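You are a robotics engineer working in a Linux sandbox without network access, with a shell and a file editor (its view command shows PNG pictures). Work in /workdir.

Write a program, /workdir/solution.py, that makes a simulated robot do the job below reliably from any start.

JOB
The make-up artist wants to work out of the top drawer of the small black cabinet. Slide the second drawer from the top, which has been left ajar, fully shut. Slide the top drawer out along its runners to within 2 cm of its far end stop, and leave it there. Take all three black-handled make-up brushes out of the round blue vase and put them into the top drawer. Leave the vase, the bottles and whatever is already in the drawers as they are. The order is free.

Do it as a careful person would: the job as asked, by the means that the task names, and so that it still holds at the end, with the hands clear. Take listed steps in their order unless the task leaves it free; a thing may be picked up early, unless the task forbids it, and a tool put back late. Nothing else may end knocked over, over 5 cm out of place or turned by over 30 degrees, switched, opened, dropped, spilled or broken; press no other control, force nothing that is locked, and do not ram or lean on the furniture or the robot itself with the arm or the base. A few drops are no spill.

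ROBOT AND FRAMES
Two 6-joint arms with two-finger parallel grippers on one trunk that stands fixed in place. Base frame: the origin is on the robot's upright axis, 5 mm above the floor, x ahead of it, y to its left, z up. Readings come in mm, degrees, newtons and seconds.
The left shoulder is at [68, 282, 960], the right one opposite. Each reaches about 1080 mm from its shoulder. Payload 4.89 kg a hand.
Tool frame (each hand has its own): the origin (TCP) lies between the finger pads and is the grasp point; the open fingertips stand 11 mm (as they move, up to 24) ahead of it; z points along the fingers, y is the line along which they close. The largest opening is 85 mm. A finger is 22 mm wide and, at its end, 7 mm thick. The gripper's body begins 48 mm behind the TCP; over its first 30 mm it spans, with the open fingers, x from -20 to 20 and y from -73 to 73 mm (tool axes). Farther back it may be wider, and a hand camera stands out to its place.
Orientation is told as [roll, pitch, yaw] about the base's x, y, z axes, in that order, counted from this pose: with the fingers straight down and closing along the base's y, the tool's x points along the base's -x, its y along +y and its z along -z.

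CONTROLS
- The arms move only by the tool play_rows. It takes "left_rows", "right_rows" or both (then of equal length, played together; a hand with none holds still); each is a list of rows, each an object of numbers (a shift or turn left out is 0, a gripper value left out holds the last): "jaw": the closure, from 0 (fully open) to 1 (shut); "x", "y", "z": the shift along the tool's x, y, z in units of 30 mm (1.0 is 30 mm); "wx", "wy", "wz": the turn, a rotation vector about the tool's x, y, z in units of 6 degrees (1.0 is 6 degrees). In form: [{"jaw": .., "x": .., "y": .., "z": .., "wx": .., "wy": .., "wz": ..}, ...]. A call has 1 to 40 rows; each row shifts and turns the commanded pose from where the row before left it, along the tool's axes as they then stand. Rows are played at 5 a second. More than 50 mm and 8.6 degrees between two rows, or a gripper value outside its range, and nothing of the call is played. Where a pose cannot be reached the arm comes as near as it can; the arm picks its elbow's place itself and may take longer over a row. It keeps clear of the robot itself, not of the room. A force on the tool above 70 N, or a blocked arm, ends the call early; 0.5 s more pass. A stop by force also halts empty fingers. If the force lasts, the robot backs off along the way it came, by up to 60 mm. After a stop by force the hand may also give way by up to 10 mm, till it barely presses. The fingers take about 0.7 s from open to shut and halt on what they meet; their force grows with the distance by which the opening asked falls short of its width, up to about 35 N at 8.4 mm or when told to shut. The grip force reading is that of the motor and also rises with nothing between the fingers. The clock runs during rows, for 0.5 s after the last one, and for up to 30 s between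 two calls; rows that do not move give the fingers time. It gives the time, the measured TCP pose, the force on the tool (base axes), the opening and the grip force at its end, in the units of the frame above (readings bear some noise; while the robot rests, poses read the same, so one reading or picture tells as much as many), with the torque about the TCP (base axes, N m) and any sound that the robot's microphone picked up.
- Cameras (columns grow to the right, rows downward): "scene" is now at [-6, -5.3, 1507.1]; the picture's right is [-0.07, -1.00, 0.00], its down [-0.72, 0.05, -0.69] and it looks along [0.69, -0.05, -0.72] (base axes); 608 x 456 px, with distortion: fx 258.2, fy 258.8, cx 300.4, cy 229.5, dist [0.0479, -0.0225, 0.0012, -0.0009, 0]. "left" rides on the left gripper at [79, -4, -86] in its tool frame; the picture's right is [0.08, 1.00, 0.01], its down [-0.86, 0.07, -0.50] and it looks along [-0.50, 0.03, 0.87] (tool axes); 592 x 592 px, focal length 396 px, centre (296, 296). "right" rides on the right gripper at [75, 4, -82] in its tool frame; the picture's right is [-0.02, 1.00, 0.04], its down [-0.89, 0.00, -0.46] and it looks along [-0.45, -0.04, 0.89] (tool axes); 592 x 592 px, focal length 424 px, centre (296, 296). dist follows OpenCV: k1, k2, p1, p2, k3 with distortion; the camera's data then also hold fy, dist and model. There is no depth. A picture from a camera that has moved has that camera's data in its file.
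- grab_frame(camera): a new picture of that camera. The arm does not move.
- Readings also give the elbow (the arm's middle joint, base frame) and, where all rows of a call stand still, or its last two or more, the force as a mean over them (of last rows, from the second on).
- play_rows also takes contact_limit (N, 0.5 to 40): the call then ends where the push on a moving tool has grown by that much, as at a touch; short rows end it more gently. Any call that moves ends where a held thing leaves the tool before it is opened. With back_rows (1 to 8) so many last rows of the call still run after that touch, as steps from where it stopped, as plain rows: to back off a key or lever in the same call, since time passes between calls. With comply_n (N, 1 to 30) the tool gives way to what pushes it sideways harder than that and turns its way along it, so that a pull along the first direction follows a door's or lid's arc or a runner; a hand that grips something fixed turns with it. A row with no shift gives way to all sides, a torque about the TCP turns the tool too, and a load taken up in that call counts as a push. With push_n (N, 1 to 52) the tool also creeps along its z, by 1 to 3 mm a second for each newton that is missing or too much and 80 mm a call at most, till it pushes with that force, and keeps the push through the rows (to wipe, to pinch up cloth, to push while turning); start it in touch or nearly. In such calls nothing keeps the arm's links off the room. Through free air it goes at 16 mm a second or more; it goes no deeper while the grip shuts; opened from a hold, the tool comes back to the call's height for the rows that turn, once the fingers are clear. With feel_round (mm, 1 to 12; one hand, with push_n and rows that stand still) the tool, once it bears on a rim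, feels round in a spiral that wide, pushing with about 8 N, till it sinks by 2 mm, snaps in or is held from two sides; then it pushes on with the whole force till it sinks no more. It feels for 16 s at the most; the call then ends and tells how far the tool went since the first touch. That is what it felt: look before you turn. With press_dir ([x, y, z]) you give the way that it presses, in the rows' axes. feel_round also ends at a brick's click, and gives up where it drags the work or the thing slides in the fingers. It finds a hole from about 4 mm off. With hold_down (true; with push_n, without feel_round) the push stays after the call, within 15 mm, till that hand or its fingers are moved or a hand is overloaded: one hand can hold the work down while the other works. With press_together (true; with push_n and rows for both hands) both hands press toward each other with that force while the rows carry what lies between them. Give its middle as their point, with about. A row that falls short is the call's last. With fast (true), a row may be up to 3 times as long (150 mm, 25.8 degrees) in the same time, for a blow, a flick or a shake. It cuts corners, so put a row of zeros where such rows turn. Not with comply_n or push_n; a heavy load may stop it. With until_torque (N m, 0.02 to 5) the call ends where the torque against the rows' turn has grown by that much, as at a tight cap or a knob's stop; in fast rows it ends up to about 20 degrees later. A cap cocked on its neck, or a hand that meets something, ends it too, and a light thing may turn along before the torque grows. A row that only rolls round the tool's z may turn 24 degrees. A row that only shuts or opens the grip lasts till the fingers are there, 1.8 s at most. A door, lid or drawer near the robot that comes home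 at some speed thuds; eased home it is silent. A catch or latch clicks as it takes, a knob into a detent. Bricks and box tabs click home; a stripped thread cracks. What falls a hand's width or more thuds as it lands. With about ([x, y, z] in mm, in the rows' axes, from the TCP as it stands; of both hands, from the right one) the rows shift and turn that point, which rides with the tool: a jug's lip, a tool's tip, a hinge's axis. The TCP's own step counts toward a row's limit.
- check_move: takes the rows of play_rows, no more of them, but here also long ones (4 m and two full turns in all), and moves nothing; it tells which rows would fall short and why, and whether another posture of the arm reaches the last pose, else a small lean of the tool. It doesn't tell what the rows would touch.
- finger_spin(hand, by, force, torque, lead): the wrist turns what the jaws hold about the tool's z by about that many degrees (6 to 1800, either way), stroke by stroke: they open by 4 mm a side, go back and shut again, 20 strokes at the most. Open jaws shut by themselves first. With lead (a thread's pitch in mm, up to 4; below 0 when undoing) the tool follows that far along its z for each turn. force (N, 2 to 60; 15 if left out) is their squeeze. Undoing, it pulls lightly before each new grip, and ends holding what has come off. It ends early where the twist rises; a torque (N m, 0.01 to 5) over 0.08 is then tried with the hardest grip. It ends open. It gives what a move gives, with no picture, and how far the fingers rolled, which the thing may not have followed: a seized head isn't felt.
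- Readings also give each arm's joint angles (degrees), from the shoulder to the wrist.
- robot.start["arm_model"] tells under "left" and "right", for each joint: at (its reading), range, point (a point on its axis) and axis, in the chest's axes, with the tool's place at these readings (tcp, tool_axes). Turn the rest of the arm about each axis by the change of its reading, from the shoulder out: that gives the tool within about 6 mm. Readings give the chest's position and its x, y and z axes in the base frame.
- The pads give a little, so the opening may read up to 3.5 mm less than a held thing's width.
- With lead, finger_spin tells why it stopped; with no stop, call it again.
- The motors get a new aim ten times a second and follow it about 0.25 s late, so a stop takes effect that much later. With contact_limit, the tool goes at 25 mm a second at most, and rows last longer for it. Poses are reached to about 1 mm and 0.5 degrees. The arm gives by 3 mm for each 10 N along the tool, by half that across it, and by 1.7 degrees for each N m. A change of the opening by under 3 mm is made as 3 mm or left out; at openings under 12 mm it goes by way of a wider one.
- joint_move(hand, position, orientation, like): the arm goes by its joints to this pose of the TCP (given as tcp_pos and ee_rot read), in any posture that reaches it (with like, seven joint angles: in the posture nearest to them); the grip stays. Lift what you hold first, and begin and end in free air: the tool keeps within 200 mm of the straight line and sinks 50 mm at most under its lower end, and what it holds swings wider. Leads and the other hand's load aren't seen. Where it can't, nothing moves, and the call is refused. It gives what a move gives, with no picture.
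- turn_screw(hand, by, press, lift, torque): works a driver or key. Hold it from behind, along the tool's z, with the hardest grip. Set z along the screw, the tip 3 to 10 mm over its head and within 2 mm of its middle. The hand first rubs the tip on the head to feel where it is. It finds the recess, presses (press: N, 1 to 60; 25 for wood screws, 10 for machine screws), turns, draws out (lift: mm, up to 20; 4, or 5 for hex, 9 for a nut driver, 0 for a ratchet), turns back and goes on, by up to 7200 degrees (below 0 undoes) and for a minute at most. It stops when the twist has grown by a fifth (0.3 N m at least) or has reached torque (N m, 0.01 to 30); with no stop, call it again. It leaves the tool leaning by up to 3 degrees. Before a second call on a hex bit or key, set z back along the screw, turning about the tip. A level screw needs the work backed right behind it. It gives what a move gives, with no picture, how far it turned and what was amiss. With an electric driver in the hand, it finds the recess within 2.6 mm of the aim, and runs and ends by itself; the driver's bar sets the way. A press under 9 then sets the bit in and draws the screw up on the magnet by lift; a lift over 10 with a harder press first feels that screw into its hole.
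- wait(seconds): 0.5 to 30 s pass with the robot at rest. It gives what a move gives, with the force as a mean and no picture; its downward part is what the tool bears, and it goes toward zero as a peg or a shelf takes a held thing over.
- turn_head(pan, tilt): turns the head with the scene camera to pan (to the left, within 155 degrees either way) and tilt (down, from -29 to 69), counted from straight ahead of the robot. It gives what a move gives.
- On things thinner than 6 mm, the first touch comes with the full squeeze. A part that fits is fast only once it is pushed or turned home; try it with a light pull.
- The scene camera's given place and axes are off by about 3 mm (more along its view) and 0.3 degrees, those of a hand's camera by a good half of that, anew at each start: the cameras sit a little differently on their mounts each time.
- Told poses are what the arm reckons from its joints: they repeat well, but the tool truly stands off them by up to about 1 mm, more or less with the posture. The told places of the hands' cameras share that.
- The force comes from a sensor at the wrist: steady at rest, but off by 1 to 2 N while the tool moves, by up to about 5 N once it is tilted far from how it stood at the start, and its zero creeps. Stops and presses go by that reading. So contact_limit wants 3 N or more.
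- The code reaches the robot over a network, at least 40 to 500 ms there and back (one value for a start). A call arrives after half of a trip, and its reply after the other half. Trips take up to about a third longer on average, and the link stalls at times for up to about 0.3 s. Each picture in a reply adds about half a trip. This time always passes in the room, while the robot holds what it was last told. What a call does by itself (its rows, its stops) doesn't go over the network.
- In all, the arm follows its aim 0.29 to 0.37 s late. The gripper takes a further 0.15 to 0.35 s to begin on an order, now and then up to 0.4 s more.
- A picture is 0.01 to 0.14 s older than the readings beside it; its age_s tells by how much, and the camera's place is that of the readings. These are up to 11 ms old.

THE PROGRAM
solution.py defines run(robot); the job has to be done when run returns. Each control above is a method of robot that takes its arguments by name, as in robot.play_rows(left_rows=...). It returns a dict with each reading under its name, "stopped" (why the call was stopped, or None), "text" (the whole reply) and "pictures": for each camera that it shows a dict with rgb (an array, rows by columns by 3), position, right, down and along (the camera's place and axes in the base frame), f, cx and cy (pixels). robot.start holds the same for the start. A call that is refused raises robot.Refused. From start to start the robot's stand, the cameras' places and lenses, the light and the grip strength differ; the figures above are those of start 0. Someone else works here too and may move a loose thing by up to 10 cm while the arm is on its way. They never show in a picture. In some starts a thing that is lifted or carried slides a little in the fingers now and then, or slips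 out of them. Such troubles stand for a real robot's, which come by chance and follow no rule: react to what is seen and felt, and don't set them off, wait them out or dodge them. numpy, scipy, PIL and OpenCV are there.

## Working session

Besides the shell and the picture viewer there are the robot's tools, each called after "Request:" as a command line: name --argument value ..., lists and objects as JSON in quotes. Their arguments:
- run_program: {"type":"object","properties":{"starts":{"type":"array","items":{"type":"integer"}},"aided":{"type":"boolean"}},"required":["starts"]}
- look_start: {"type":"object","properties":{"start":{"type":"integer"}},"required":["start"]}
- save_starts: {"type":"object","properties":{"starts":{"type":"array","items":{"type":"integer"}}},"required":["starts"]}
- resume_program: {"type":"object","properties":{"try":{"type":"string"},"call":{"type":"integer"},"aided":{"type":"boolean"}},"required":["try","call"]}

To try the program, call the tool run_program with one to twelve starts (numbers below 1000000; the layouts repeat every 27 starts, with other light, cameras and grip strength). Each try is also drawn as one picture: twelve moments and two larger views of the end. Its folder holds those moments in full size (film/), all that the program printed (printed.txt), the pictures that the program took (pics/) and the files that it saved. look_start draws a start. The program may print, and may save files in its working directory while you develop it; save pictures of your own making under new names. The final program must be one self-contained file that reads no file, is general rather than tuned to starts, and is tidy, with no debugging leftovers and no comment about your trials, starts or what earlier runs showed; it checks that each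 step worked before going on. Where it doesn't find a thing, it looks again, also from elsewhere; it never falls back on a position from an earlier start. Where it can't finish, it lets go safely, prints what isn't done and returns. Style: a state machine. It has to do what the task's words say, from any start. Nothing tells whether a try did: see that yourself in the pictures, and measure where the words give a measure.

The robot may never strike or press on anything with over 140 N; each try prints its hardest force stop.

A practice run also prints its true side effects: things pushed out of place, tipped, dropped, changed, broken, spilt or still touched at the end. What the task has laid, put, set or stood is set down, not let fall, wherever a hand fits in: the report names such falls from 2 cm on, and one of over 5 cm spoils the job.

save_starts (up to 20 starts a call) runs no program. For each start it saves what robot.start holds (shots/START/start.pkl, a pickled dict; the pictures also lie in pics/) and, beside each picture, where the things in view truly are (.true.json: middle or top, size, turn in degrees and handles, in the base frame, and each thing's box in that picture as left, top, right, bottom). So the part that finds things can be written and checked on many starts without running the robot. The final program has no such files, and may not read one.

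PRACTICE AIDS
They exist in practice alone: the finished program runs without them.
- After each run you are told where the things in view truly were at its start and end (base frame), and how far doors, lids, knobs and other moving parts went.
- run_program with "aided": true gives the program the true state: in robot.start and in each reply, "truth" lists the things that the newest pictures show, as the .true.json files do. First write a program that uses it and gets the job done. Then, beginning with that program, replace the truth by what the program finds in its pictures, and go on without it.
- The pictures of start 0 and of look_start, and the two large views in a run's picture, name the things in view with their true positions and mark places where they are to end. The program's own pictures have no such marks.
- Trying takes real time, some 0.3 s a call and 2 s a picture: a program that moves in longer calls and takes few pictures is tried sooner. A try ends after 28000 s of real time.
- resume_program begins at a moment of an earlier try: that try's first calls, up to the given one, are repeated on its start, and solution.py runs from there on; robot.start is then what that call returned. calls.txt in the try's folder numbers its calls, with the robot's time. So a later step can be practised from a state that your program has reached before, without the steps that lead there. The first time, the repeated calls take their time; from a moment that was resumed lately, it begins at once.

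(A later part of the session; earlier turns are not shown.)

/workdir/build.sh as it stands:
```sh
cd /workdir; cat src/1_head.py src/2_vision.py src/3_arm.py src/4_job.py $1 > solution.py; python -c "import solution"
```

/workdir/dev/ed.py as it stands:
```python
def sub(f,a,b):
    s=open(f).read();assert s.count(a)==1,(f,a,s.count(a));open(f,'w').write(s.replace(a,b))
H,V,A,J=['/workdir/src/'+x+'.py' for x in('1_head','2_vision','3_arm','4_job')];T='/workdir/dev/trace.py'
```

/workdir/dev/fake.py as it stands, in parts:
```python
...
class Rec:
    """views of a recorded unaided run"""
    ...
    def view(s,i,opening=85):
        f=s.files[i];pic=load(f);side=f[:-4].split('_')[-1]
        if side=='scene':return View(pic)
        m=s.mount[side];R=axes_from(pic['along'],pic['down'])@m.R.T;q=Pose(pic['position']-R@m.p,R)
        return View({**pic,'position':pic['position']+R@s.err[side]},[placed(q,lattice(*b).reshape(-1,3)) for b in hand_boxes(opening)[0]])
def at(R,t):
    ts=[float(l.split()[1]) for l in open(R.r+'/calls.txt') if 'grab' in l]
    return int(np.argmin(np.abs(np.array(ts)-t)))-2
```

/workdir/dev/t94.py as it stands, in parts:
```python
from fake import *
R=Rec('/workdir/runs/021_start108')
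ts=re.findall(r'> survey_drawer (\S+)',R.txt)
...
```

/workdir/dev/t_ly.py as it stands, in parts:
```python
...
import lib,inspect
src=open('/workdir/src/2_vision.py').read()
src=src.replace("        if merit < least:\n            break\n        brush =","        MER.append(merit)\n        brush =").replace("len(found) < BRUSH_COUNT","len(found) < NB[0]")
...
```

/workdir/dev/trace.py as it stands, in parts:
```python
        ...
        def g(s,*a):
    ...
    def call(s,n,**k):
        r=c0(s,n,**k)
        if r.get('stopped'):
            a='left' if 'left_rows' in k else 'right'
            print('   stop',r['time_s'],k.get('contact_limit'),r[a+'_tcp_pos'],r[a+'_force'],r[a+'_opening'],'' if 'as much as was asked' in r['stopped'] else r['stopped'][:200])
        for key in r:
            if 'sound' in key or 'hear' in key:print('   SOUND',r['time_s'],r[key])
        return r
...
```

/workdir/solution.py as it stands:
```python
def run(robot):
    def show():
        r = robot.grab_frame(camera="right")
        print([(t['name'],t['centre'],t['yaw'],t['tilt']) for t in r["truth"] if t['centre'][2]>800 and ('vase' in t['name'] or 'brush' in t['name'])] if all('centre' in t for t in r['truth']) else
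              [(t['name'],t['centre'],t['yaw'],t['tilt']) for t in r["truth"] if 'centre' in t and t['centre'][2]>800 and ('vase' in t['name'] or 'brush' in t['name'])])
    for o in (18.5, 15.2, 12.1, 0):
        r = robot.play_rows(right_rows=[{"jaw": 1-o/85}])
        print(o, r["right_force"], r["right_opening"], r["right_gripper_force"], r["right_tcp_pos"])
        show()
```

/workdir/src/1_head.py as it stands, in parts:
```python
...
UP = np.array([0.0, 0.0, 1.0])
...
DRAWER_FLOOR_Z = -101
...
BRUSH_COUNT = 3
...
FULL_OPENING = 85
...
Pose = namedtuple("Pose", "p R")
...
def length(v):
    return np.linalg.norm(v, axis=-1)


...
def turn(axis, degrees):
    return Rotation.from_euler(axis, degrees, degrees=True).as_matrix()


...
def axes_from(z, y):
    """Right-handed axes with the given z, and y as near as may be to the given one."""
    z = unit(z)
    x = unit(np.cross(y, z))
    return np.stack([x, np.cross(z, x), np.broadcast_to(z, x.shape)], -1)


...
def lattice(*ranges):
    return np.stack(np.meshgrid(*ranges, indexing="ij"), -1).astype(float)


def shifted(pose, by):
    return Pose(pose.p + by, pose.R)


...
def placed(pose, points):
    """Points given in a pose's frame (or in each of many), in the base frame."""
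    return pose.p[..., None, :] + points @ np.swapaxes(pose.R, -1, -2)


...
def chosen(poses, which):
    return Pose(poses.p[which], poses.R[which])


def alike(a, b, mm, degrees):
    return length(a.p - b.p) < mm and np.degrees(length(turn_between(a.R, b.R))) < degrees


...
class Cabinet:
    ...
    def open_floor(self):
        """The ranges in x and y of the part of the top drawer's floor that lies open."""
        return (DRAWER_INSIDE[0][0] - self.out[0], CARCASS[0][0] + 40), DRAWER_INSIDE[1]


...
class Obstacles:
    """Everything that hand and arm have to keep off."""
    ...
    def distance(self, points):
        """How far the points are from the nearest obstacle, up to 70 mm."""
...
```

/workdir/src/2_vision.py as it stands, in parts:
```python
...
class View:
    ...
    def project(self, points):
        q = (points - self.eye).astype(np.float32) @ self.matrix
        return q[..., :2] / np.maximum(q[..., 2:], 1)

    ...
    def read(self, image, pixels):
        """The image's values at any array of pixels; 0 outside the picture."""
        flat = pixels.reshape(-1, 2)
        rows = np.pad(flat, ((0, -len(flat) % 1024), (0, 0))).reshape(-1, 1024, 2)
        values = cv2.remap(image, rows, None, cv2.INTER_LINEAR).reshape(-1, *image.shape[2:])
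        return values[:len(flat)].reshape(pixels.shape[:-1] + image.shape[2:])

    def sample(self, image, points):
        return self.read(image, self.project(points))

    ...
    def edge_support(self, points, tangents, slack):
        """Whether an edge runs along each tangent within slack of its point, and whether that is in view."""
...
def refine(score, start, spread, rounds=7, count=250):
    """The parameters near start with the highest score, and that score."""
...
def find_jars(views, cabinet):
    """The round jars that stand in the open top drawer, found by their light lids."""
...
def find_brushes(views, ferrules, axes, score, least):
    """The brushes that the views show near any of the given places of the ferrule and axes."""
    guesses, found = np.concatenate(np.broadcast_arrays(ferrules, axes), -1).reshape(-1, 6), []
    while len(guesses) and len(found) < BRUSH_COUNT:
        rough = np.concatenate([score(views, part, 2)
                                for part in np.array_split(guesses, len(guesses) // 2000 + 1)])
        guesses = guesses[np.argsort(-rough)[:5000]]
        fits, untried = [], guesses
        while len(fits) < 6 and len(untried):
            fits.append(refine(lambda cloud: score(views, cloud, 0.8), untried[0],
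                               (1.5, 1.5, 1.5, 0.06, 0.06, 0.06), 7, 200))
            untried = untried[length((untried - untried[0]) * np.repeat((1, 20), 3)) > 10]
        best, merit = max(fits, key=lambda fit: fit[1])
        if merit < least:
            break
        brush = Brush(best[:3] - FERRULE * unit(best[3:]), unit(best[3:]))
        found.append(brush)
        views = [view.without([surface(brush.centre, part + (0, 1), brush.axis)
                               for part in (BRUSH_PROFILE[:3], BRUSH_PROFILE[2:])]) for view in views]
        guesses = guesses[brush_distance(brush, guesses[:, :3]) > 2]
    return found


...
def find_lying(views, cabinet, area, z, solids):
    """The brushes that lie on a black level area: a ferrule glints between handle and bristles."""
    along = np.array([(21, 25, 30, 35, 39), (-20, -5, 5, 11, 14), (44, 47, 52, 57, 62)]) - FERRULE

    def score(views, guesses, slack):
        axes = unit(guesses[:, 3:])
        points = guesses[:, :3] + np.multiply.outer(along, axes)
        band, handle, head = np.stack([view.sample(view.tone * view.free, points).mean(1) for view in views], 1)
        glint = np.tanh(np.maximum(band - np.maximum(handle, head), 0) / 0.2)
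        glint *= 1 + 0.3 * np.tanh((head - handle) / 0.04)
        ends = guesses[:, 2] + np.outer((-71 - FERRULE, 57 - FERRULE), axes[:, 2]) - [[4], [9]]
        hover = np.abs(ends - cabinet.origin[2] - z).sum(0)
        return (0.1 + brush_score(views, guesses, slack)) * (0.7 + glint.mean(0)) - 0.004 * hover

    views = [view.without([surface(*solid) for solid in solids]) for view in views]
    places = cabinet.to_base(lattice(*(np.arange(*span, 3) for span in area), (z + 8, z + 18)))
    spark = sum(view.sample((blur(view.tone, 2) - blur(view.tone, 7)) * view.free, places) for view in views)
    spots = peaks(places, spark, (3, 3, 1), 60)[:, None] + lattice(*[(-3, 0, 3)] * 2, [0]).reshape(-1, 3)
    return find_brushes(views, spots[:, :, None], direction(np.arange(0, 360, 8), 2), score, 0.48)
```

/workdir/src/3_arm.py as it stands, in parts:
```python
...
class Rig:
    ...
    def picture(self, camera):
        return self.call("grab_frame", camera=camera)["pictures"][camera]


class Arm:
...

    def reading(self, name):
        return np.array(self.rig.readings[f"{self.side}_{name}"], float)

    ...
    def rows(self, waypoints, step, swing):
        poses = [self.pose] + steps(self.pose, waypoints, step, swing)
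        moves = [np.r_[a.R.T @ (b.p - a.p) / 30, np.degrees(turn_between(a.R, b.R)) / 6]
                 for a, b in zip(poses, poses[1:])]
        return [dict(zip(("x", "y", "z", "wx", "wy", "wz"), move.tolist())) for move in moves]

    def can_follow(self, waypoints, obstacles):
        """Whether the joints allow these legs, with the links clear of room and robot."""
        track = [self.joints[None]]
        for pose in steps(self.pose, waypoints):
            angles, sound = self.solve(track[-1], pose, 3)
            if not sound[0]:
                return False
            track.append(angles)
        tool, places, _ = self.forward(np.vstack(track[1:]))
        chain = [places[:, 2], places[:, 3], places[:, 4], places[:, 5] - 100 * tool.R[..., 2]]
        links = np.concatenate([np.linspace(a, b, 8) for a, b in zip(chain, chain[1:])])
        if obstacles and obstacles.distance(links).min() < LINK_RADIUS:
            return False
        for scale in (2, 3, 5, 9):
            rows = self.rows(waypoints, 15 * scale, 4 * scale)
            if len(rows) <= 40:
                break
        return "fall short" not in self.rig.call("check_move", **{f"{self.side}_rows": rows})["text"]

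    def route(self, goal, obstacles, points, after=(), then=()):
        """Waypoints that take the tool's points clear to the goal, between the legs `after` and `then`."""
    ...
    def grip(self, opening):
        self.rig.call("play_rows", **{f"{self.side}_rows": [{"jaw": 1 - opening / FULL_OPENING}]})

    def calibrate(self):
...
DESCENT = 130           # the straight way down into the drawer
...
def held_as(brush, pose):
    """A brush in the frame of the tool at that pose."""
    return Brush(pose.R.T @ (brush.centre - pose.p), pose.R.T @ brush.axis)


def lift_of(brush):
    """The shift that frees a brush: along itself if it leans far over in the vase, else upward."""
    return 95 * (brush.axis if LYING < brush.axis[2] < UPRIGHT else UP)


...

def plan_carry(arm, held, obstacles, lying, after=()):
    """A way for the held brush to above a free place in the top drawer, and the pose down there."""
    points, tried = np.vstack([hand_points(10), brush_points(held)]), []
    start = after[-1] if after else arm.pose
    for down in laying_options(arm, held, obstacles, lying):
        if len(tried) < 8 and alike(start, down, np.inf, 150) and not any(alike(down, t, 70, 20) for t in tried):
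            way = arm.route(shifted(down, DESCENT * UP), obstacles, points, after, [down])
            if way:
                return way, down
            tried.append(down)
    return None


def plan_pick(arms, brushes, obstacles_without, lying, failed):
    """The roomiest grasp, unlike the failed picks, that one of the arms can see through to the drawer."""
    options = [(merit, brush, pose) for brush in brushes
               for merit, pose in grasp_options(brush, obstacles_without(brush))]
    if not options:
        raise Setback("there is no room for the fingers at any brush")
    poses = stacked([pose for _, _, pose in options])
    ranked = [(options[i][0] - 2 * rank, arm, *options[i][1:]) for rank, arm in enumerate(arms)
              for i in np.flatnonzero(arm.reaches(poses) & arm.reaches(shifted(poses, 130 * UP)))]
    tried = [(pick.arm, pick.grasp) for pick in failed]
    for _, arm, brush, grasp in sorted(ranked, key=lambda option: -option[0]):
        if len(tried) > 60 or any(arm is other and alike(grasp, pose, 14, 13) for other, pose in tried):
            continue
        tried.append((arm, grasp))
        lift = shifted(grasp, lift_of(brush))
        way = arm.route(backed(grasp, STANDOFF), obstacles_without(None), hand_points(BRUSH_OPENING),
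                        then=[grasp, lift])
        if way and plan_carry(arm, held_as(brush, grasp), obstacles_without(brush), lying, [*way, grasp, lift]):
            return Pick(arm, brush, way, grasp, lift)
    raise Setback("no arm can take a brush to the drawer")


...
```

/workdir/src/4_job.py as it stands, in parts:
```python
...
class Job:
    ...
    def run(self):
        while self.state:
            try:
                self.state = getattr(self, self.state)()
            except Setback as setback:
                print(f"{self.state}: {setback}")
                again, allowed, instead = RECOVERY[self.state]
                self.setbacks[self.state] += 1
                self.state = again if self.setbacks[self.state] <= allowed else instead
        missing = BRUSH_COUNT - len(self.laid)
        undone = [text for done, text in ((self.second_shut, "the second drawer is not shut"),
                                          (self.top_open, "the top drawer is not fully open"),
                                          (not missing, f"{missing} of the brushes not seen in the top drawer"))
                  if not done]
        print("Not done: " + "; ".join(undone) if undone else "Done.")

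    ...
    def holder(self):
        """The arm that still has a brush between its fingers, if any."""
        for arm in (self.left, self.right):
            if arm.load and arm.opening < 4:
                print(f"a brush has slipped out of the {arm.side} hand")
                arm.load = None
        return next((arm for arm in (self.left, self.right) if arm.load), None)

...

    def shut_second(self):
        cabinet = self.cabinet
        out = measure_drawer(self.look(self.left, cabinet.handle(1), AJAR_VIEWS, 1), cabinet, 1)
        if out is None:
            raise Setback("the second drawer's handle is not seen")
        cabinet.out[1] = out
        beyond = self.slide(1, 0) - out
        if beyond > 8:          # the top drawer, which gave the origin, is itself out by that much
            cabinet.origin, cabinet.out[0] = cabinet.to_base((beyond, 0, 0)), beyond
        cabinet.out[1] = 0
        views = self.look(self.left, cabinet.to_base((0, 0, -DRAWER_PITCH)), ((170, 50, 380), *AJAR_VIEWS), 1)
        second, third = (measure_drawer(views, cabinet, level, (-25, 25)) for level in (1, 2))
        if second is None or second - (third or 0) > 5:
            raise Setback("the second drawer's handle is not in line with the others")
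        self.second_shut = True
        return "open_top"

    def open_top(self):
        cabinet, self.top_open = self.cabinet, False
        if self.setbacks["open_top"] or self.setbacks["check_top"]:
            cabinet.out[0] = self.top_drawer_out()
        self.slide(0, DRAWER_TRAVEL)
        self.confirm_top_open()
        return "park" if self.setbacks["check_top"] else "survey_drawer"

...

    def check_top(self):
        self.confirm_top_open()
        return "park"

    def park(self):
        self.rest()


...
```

```bash
cd /workdir && sh build.sh dev/trace.py && cd dev && cat > t108.py <<'E'
from fake import *
import lib
src=open('/workdir/src/2_vision.py').read()
src=src.replace("        if merit < least:\n","        print([(np.round(f[0][:3]).tolist(),round(float(np.degrees(np.arctan2(f[0][4],f[0][3])))),round(float(f[1]),2)) for f in fits])\n        if merit < least:\n")
src=src.replace("    return find_brushes(views, spots","    G['score']=score;G['views']=views;G['spots']=spots\n    return find_brushes(views, spots")
lib.G=G={};exec(src,lib.__dict__)
import fake;fake.View=lib.View
R=Rec('/workdir/runs/021_start108');c=R.cab;c.out=[299.8,0,0]
res={}
for t in (442.7,391.6):
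    k=at(R,t);V=[R.view(i) for i in range(k-2,k+1)]
    res[t]=lib.find_lying(V,c,c.open_floor(),DRAWER_FLOOR_Z,lib.find_jars(V,c))
b=res[442.7][2];g=np.r_[b.centre+30*b.axis,b.axis];print(g)
print(refine(lambda cl:G['score'](G['views'],cl,0.8),g,(1.5,1.5,1.5,.06,.06,.06),7,200))
d=length(G['spots'][:,4]-g[:3]);print(np.argsort(d)[:3],np.sort(d)[:3])
row=[]
for v in V:
    im=(np.clip(v.rgb,0,1)**0.7*255).astype(np.uint8).copy()
    for p in v.project(G['spots'][:,4]):cv2.circle(im,tuple(p.astype(int).tolist()),2,(255,0,0),-1)
    row.append(im)
cv2.imwrite('m.png',np.hstack(row)[...,::-1])
E
python t108.py
```

```text
[([512.0, 86.0, 669.0], -61, 0.81), ([552.0, 135.0, 668.0], 133, 0.72), ([512.0, 87.0, 670.0], -61, 0.75), ([553.0, 137.0, 669.0], -42, 0.56), ([551.0, 135.0, 673.0], 133, 0.6), ([555.0, 132.0, 669.0], 132, 0.55)]
[([552.0, 135.0, 668.0], 133, 0.72), ([553.0, 137.0, 669.0], -42, 0.56), ([551.0, 135.0, 673.0], 133, 0.6), ([555.0, 132.0, 669.0], 132, 0.55), ([553.0, 137.0, 673.0], -42, 0.51), ([561.0, 124.0, 672.0], -34, 0.4)]
[([591.0, 46.0, 667.0], -135, 0.39), ([601.0, 47.0, 669.0], -154, 0.37), ([592.0, 50.0, 669.0], 5, 0.32), ([572.0, 40.0, 666.0], 13, 0.71), ([605.0, 45.0, 666.0], -117, 0.31), ([571.0, 43.0, 667.0], -149, 0.35)]
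[([513.0, 87.0, 667.0], -62, 0.75), ([552.0, 135.0, 668.0], 133, 0.75), ([513.0, 85.0, 673.0], -61, 0.65), ([552.0, 135.0, 671.0], 133, 0.63), ([553.0, 136.0, 672.0], -44, 0.49), ([512.0, 86.0, 669.0], 119, 0.46)]
[([552.0, 135.0, 668.0], 133, 0.75), ([552.0, 135.0, 671.0], 133, 0.63), ([553.0, 136.0, 672.0], -44, 0.49), ([552.0, 138.0, 670.0], 139, 0.53), ([553.0, 137.0, 674.0], -45, 0.48), ([561.0, 124.0, 670.0], -34, 0.37)]
[([594.0, 48.0, 670.0], -147, 0.4), ([593.0, 49.0, 668.0], 5, 0.34), ([604.0, 45.0, 669.0], -118, 0.32), ([616.0, 85.0, 669.0], -84, 0.36), ([570.0, 43.0, 669.0], -153, 0.31), ([608.0, 52.0, 668.0], -79, 0.35)]
[572.2  40.3 666.3   1.    0.2   0. ]
(array([571.7,  41.7, 669.6,   1. ,   0.2,   0. ]), np.float64(0.6712048081897897))
[ 7  8 11] [ 8.  15.  15.9]
```

View /workdir/dev/m.png

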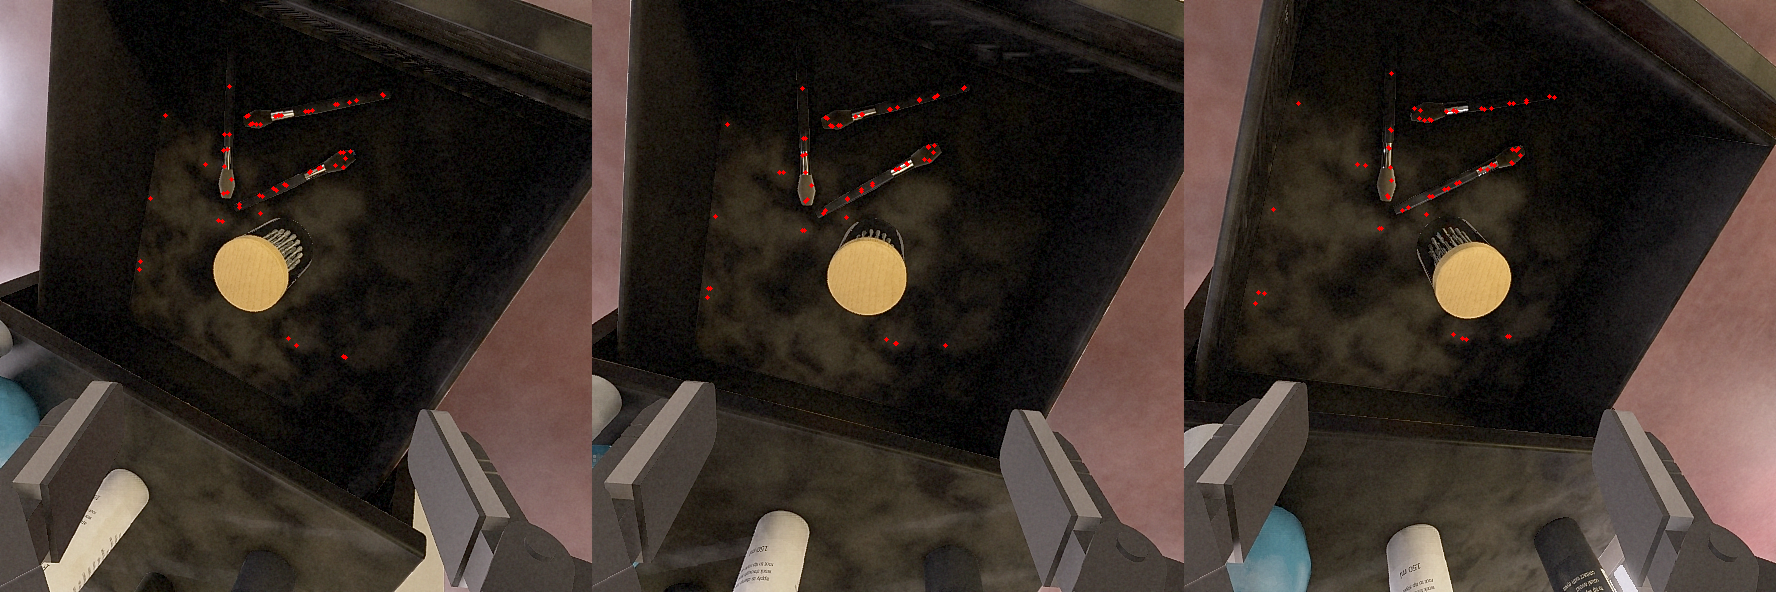

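```bash
cd /workdir/dev && python - <<'E'
from ed import *
sub(V,"while len(fits) < 6 and","while len(fits) < 10 and")
sub(V,"lattice(*[(-3, 0, 3)] * 2, [0])","lattice(*[range(-6, 7, 3)] * 2, [0])")
E
sed -i 's/\[:,4\]/[:,12]/g' t108.py; python t108.py | cut -c1-250; time MORE="$(ls -d /workdir/runs/021_*)" python t_ly.py
```

```text
[([512.0, 86.0, 669.0], -61, 0.81), ([552.0, 135.0, 667.0], 133, 0.72), ([553.0, 137.0, 669.0], -42, 0.56), ([572.0, 42.0, 668.0], 11, 0.7), ([550.0, 133.0, 673.0], 128, 0.59), ([512.0, 87.0, 670.0], -61, 0.75), ([512.0, 86.0, 669.0], 119, 0.44), ([5
[([552.0, 135.0, 667.0], 133, 0.72), ([553.0, 137.0, 669.0], -42, 0.56), ([572.0, 42.0, 668.0], 11, 0.7), ([550.0, 133.0, 673.0], 128, 0.59), ([552.0, 136.0, 675.0], -41, 0.47), ([561.0, 124.0, 672.0], -34, 0.4), ([602.0, 46.0, 669.0], -157, 0.38), (
[([572.0, 42.0, 668.0], 11, 0.7), ([591.0, 46.0, 667.0], -135, 0.39), ([602.0, 46.0, 669.0], -156, 0.37), ([571.0, 43.0, 667.0], -149, 0.35), ([592.0, 50.0, 669.0], 5, 0.32), ([605.0, 46.0, 666.0], -117, 0.31), ([591.0, 45.0, 669.0], 37, 0.31), ([602
[([513.0, 87.0, 667.0], -62, 0.75), ([552.0, 135.0, 668.0], 133, 0.75), ([553.0, 136.0, 669.0], -40, 0.52), ([513.0, 85.0, 673.0], -61, 0.65), ([572.0, 42.0, 670.0], 11, 0.67), ([552.0, 135.0, 671.0], 133, 0.63), ([512.0, 86.0, 669.0], 119, 0.46), ([
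[([552.0, 135.0, 668.0], 133, 0.75), ([553.0, 136.0, 669.0], -40, 0.52), ([572.0, 42.0, 670.0], 11, 0.67), ([552.0, 135.0, 671.0], 133, 0.63), ([552.0, 138.0, 670.0], 139, 0.53), ([562.0, 124.0, 669.0], -34, 0.37), ([602.0, 45.0, 671.0], -153, 0.37),
[([572.0, 42.0, 670.0], 11, 0.67), ([600.0, 48.0, 671.0], -151, 0.37), ([594.0, 48.0, 670.0], -147, 0.4), ([593.0, 49.0, 668.0], 5, 0.34), ([604.0, 45.0, 667.0], -118, 0.33), ([573.0, 43.0, 669.0], -146, 0.3), ([616.0, 85.0, 669.0], -83, 0.36), ([558
[572.1  41.6 668.1   1.    0.2   0. ]
(array([571.6,  41.7, 669.8,   1.1,   0.2,   0. ]), np.float64(0.6714701003776791))
[ 7  8 11] [ 7.6 13.5 14.1]
111 [0.62, 0.31]
111 [0.63, 0.32]
true [0.57, 0.61, 0.64, 0.67, 0.67, 0.68] false [0.39, 0.4, 0.4, 0.4, 0.4, 0.42] means [0.84, 0.31]
real	1m13.706s
user	2m15.636s
sys	0m2.481s
```

```bash
cd /workdir; awk 'length>110{print FILENAME":"FNR": "$0}' src/*.py; python -m pyflakes solution.py 2>&1 | head; for n in $(grep -oh '^[A-Z_]* =\|^def [a-z_]*\|^    def [a-z_]*' src/*.py | sed 's/def //; s/ =//'); do c=$(cat src/*.py | grep -cw -- "$n"); [ $c -lt 2 ] && echo unused $n; done
```

```text
src/1_head.py:257:             near = ((local[0] - x) ** 2 + (local[1] - y) ** 2 < 120 ** 2) & (local[2] < z + solid.profile[-1, 0] + 70)
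src/1_head.py:268:         parts = (placed(Pose(poses.p[i:i + 100], poses.R[i:i + 100]), points) for i in range(0, len(poses.p), 100))
src/1_head.py:269:         return np.hstack([[]] + [self.distance(np.maximum(part, (-np.inf, -np.inf, above))).min(-1) for part in parts])
src/2_vision.py:126:         return view.edge_support(placed(pose, points - errors[:, None]), tangents @ pose.R.T, slack)[0].mean(1)
src/2_vision.py:340:         band, handle, head = np.stack([view.sample(view.tone * view.free, points).mean(1) for view in views], 1)
src/3_arm.py:145:             stopped = self.rig.call("play_rows", **{f"{self.side}_rows": rows[i:i + 40]}, **options)["stopped"]
src/3_arm.py:174:         self.camera = Pose(R.T @ (picture["position"] - p), R.T @ axes_from(picture["along"], picture["down"]))
src/3_arm.py:186:         R = axes_from(target - eye, np.cross(UP, target - eye)) @ turn("z", np.arange(-180, 180, 20)) @ sight.T
src/3_arm.py:234:     return [(merit + min(gap, 12 + 0.2 * (gap - 12)), pose) for (merit, pose), gap in zip(options, gaps) if gap > 0]
src/3_arm.py:265:         if len(tried) < 8 and alike(start, down, np.inf, 150) and not any(alike(down, t, 70, 20) for t in tried):
src/3_arm.py:290:         if way and plan_carry(arm, held_as(brush, grasp), obstacles_without(brush), lying, [*way, grasp, lift]):
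src/4_job.py:9: DRAWER_VIEWS = ((135, 70, 400), (190, 82, 400), (255, 68, 400), (285, 75, 450), (160, 70, 450), (220, 65, 450))
src/4_job.py:52:                                           (not missing, f"{missing} of the brushes not seen in the top drawer"))
src/4_job.py:61:         return Obstacles(self.cabinet, solids, [brush for brush in self.waiting if brush is not without], unseen)
python3.13: No module named pyflakes
```

```bash
cd /workdir/dev && python - <<'E'
from ed import *
sub(H,"""            near = ((local[0] - x) ** 2 + (local[1] - y) ** 2 < 120 ** 2) & (local[2] < z + solid.profile[-1, 0] + 70)
""","""            near = (local[0] - x) ** 2 + (local[1] - y) ** 2 < 120 ** 2
            near &= local[2] < z + solid.profile[-1, 0] + 70
""")
sub(H,"""        parts = (placed(Pose(poses.p[i:i + 100], poses.R[i:i + 100]), points) for i in range(0, len(poses.p), 100))
        return np.hstack([[]] + [self.distance(np.maximum(part, (-np.inf, -np.inf, above))).min(-1) for part in parts])
""","""        gaps = np.zeros(len(poses.p))
        for part in (slice(i, i + 100) for i in range(0, len(gaps), 100)):
            cloud = np.maximum(placed(chosen(poses, part), points), (-np.inf, -np.inf, above))
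            gaps[part] = self.distance(cloud).min(-1)
        return gaps
""")
sub(V,"""        return view.edge_support(placed(pose, points - errors[:, None]), tangents @ pose.R.T, slack)[0].mean(1)
""","""        seen_at = placed(pose, points - errors[:, None])
        return view.edge_support(seen_at, tangents @ pose.R.T, slack)[0].mean(1)
""")
sub(V,"""        band, handle, head = np.stack([view.sample(view.tone * view.free, points).mean(1) for view in views], 1)
""","""        tones = [view.sample(view.tone * view.free, points).mean(1) for view in views]
        band, handle, head = np.stack(tones, 1)
""")
sub(A,"""        return "fall short" not in self.rig.call("check_move", **{f"{self.side}_rows": rows})["text"]
""","""        return "fall short" not in self.send("check_move", rows)["text"]
""")
sub(A,"""            stopped = self.rig.call("play_rows", **{f"{self.side}_rows": rows[i:i + 40]}, **options)["stopped"]
""","""            stopped = self.send("play_rows", rows[i:i + 40], **options)["stopped"]
""")
sub(A,"""        self.rig.call("play_rows", **{f"{self.side}_rows": [{"jaw": 1 - opening / FULL_OPENING}]})
""","""        self.send("play_rows", [{"jaw": 1 - opening / FULL_OPENING}])
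""")
sub(A,"""    def reading(self, name):
""","""    def send(self, control, rows, **options):
        return self.rig.call(control, **{f"{self.side}_rows": rows}, **options)

    def reading(self, name):
""")
sub(A,"""        self.camera = Pose(R.T @ (picture["position"] - p), R.T @ axes_from(picture["along"], picture["down"]))
""","""        axes = axes_from(picture["along"], picture["down"])
        self.camera = Pose(R.T @ (picture["position"] - p), R.T @ axes)
""")
sub(A,"""        R = axes_from(target - eye, np.cross(UP, target - eye)) @ turn("z", np.arange(-180, 180, 20)) @ sight.T
""","""        rolls = turn("z", np.arange(-180, 180, 20))
        R = axes_from(target - eye, np.cross(UP, target - eye)) @ rolls @ sight.T
""")
sub(A,"""    return [(merit + min(gap, 12 + 0.2 * (gap - 12)), pose) for (merit, pose), gap in zip(options, gaps) if gap > 0]
""","""    return [(merit + min(gap, 12 + 0.2 * (gap - 12)), pose)
            for (merit, pose), gap in zip(options, gaps) if gap > 0]
""")
sub(A,"""        if len(tried) < 8 and alike(start, down, np.inf, 150) and not any(alike(down, t, 70, 20) for t in tried):
            way = arm.route(shifted(down, DESCENT * UP), obstacles, points, after, [down])
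            if way:
                return way, down
            tried.append(down)
""","""        if not alike(start, down, np.inf, 150) or any(alike(down, other, 70, 20) for other in tried):
            continue
        way = arm.route(shifted(down, DESCENT * UP), obstacles, points, after, [down])
        if way:
            return way, down
        tried.append(down)
        if len(tried) == 8:
            break
""")
sub(A,"""        lift = shifted(grasp, lift_of(brush))
""","""        lift, held = shifted(grasp, lift_of(brush)), held_as(brush, grasp)
""")
sub(A,"plan_carry(arm, held_as(brush, grasp), obst","plan_carry(arm, held, obst")
sub(J,"""DRAWER_VIEWS = ((135, 70, 400), (190, 82, 400), (255, 68, 400), (285, 75, 450), (160, 70, 450), (220, 65, 450))
""","""DRAWER_VIEWS = ((135, 70, 400), (190, 82, 400), (255, 68, 400),
                (285, 75, 450), (160, 70, 450), (220, 65, 450))
""")
sub(J,"""        missing = BRUSH_COUNT - len(self.laid)
        undone = [text for done, text in ((self.second_shut, "the second drawer is not shut"),
                                          (self.top_open, "the top drawer is not fully open"),
                                          (not missing, f"{missing} of the brushes not seen in the top drawer"))
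                  if not done]
""","""        self.report()

    def report(self):
        missing = BRUSH_COUNT - len(self.laid)
        faults = {"the second drawer is not shut": not self.second_shut,
                  "the top drawer is not fully open": not self.top_open,
                  f"{missing} of the brushes not seen in the top drawer": missing,
                  "a brush could not be set down safely and is still held": self.holder()}
        undone = [text for text, holds in faults.items() if holds]
""")
sub(J,"""        return Obstacles(self.cabinet, solids, [brush for brush in self.waiting if brush is not without], unseen)
""","""        brushes = [brush for brush in self.waiting if brush is not without]
        return Obstacles(self.cabinet, solids, brushes, unseen)
""")
sub(J,"""    def shut_second(self):
""","""    def shut_second(self):
        \"\"\"Push the second drawer home by its handle and see that it is flush.\"\"\"
""")
sub(J,"""    def open_top(self):
""","""    def open_top(self):
        \"\"\"Pull the top drawer out to its stop and see that it stays there.\"\"\"
""")
sub(J,"""    def check_top(self):
""","""    def check_top(self):
        \"\"\"See that the work in the top drawer has not shifted it.\"\"\"
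""")
sub(J,"""    def park(self):
""","""    def park(self):
        \"\"\"Take both hands clear; no state follows.\"\"\"
""")
E
cd ..; sh build.sh dev/trace.py; awk 'length>110{print FILENAME":"FNR": "$0}' src/*.py
```

```text
(no output)
```

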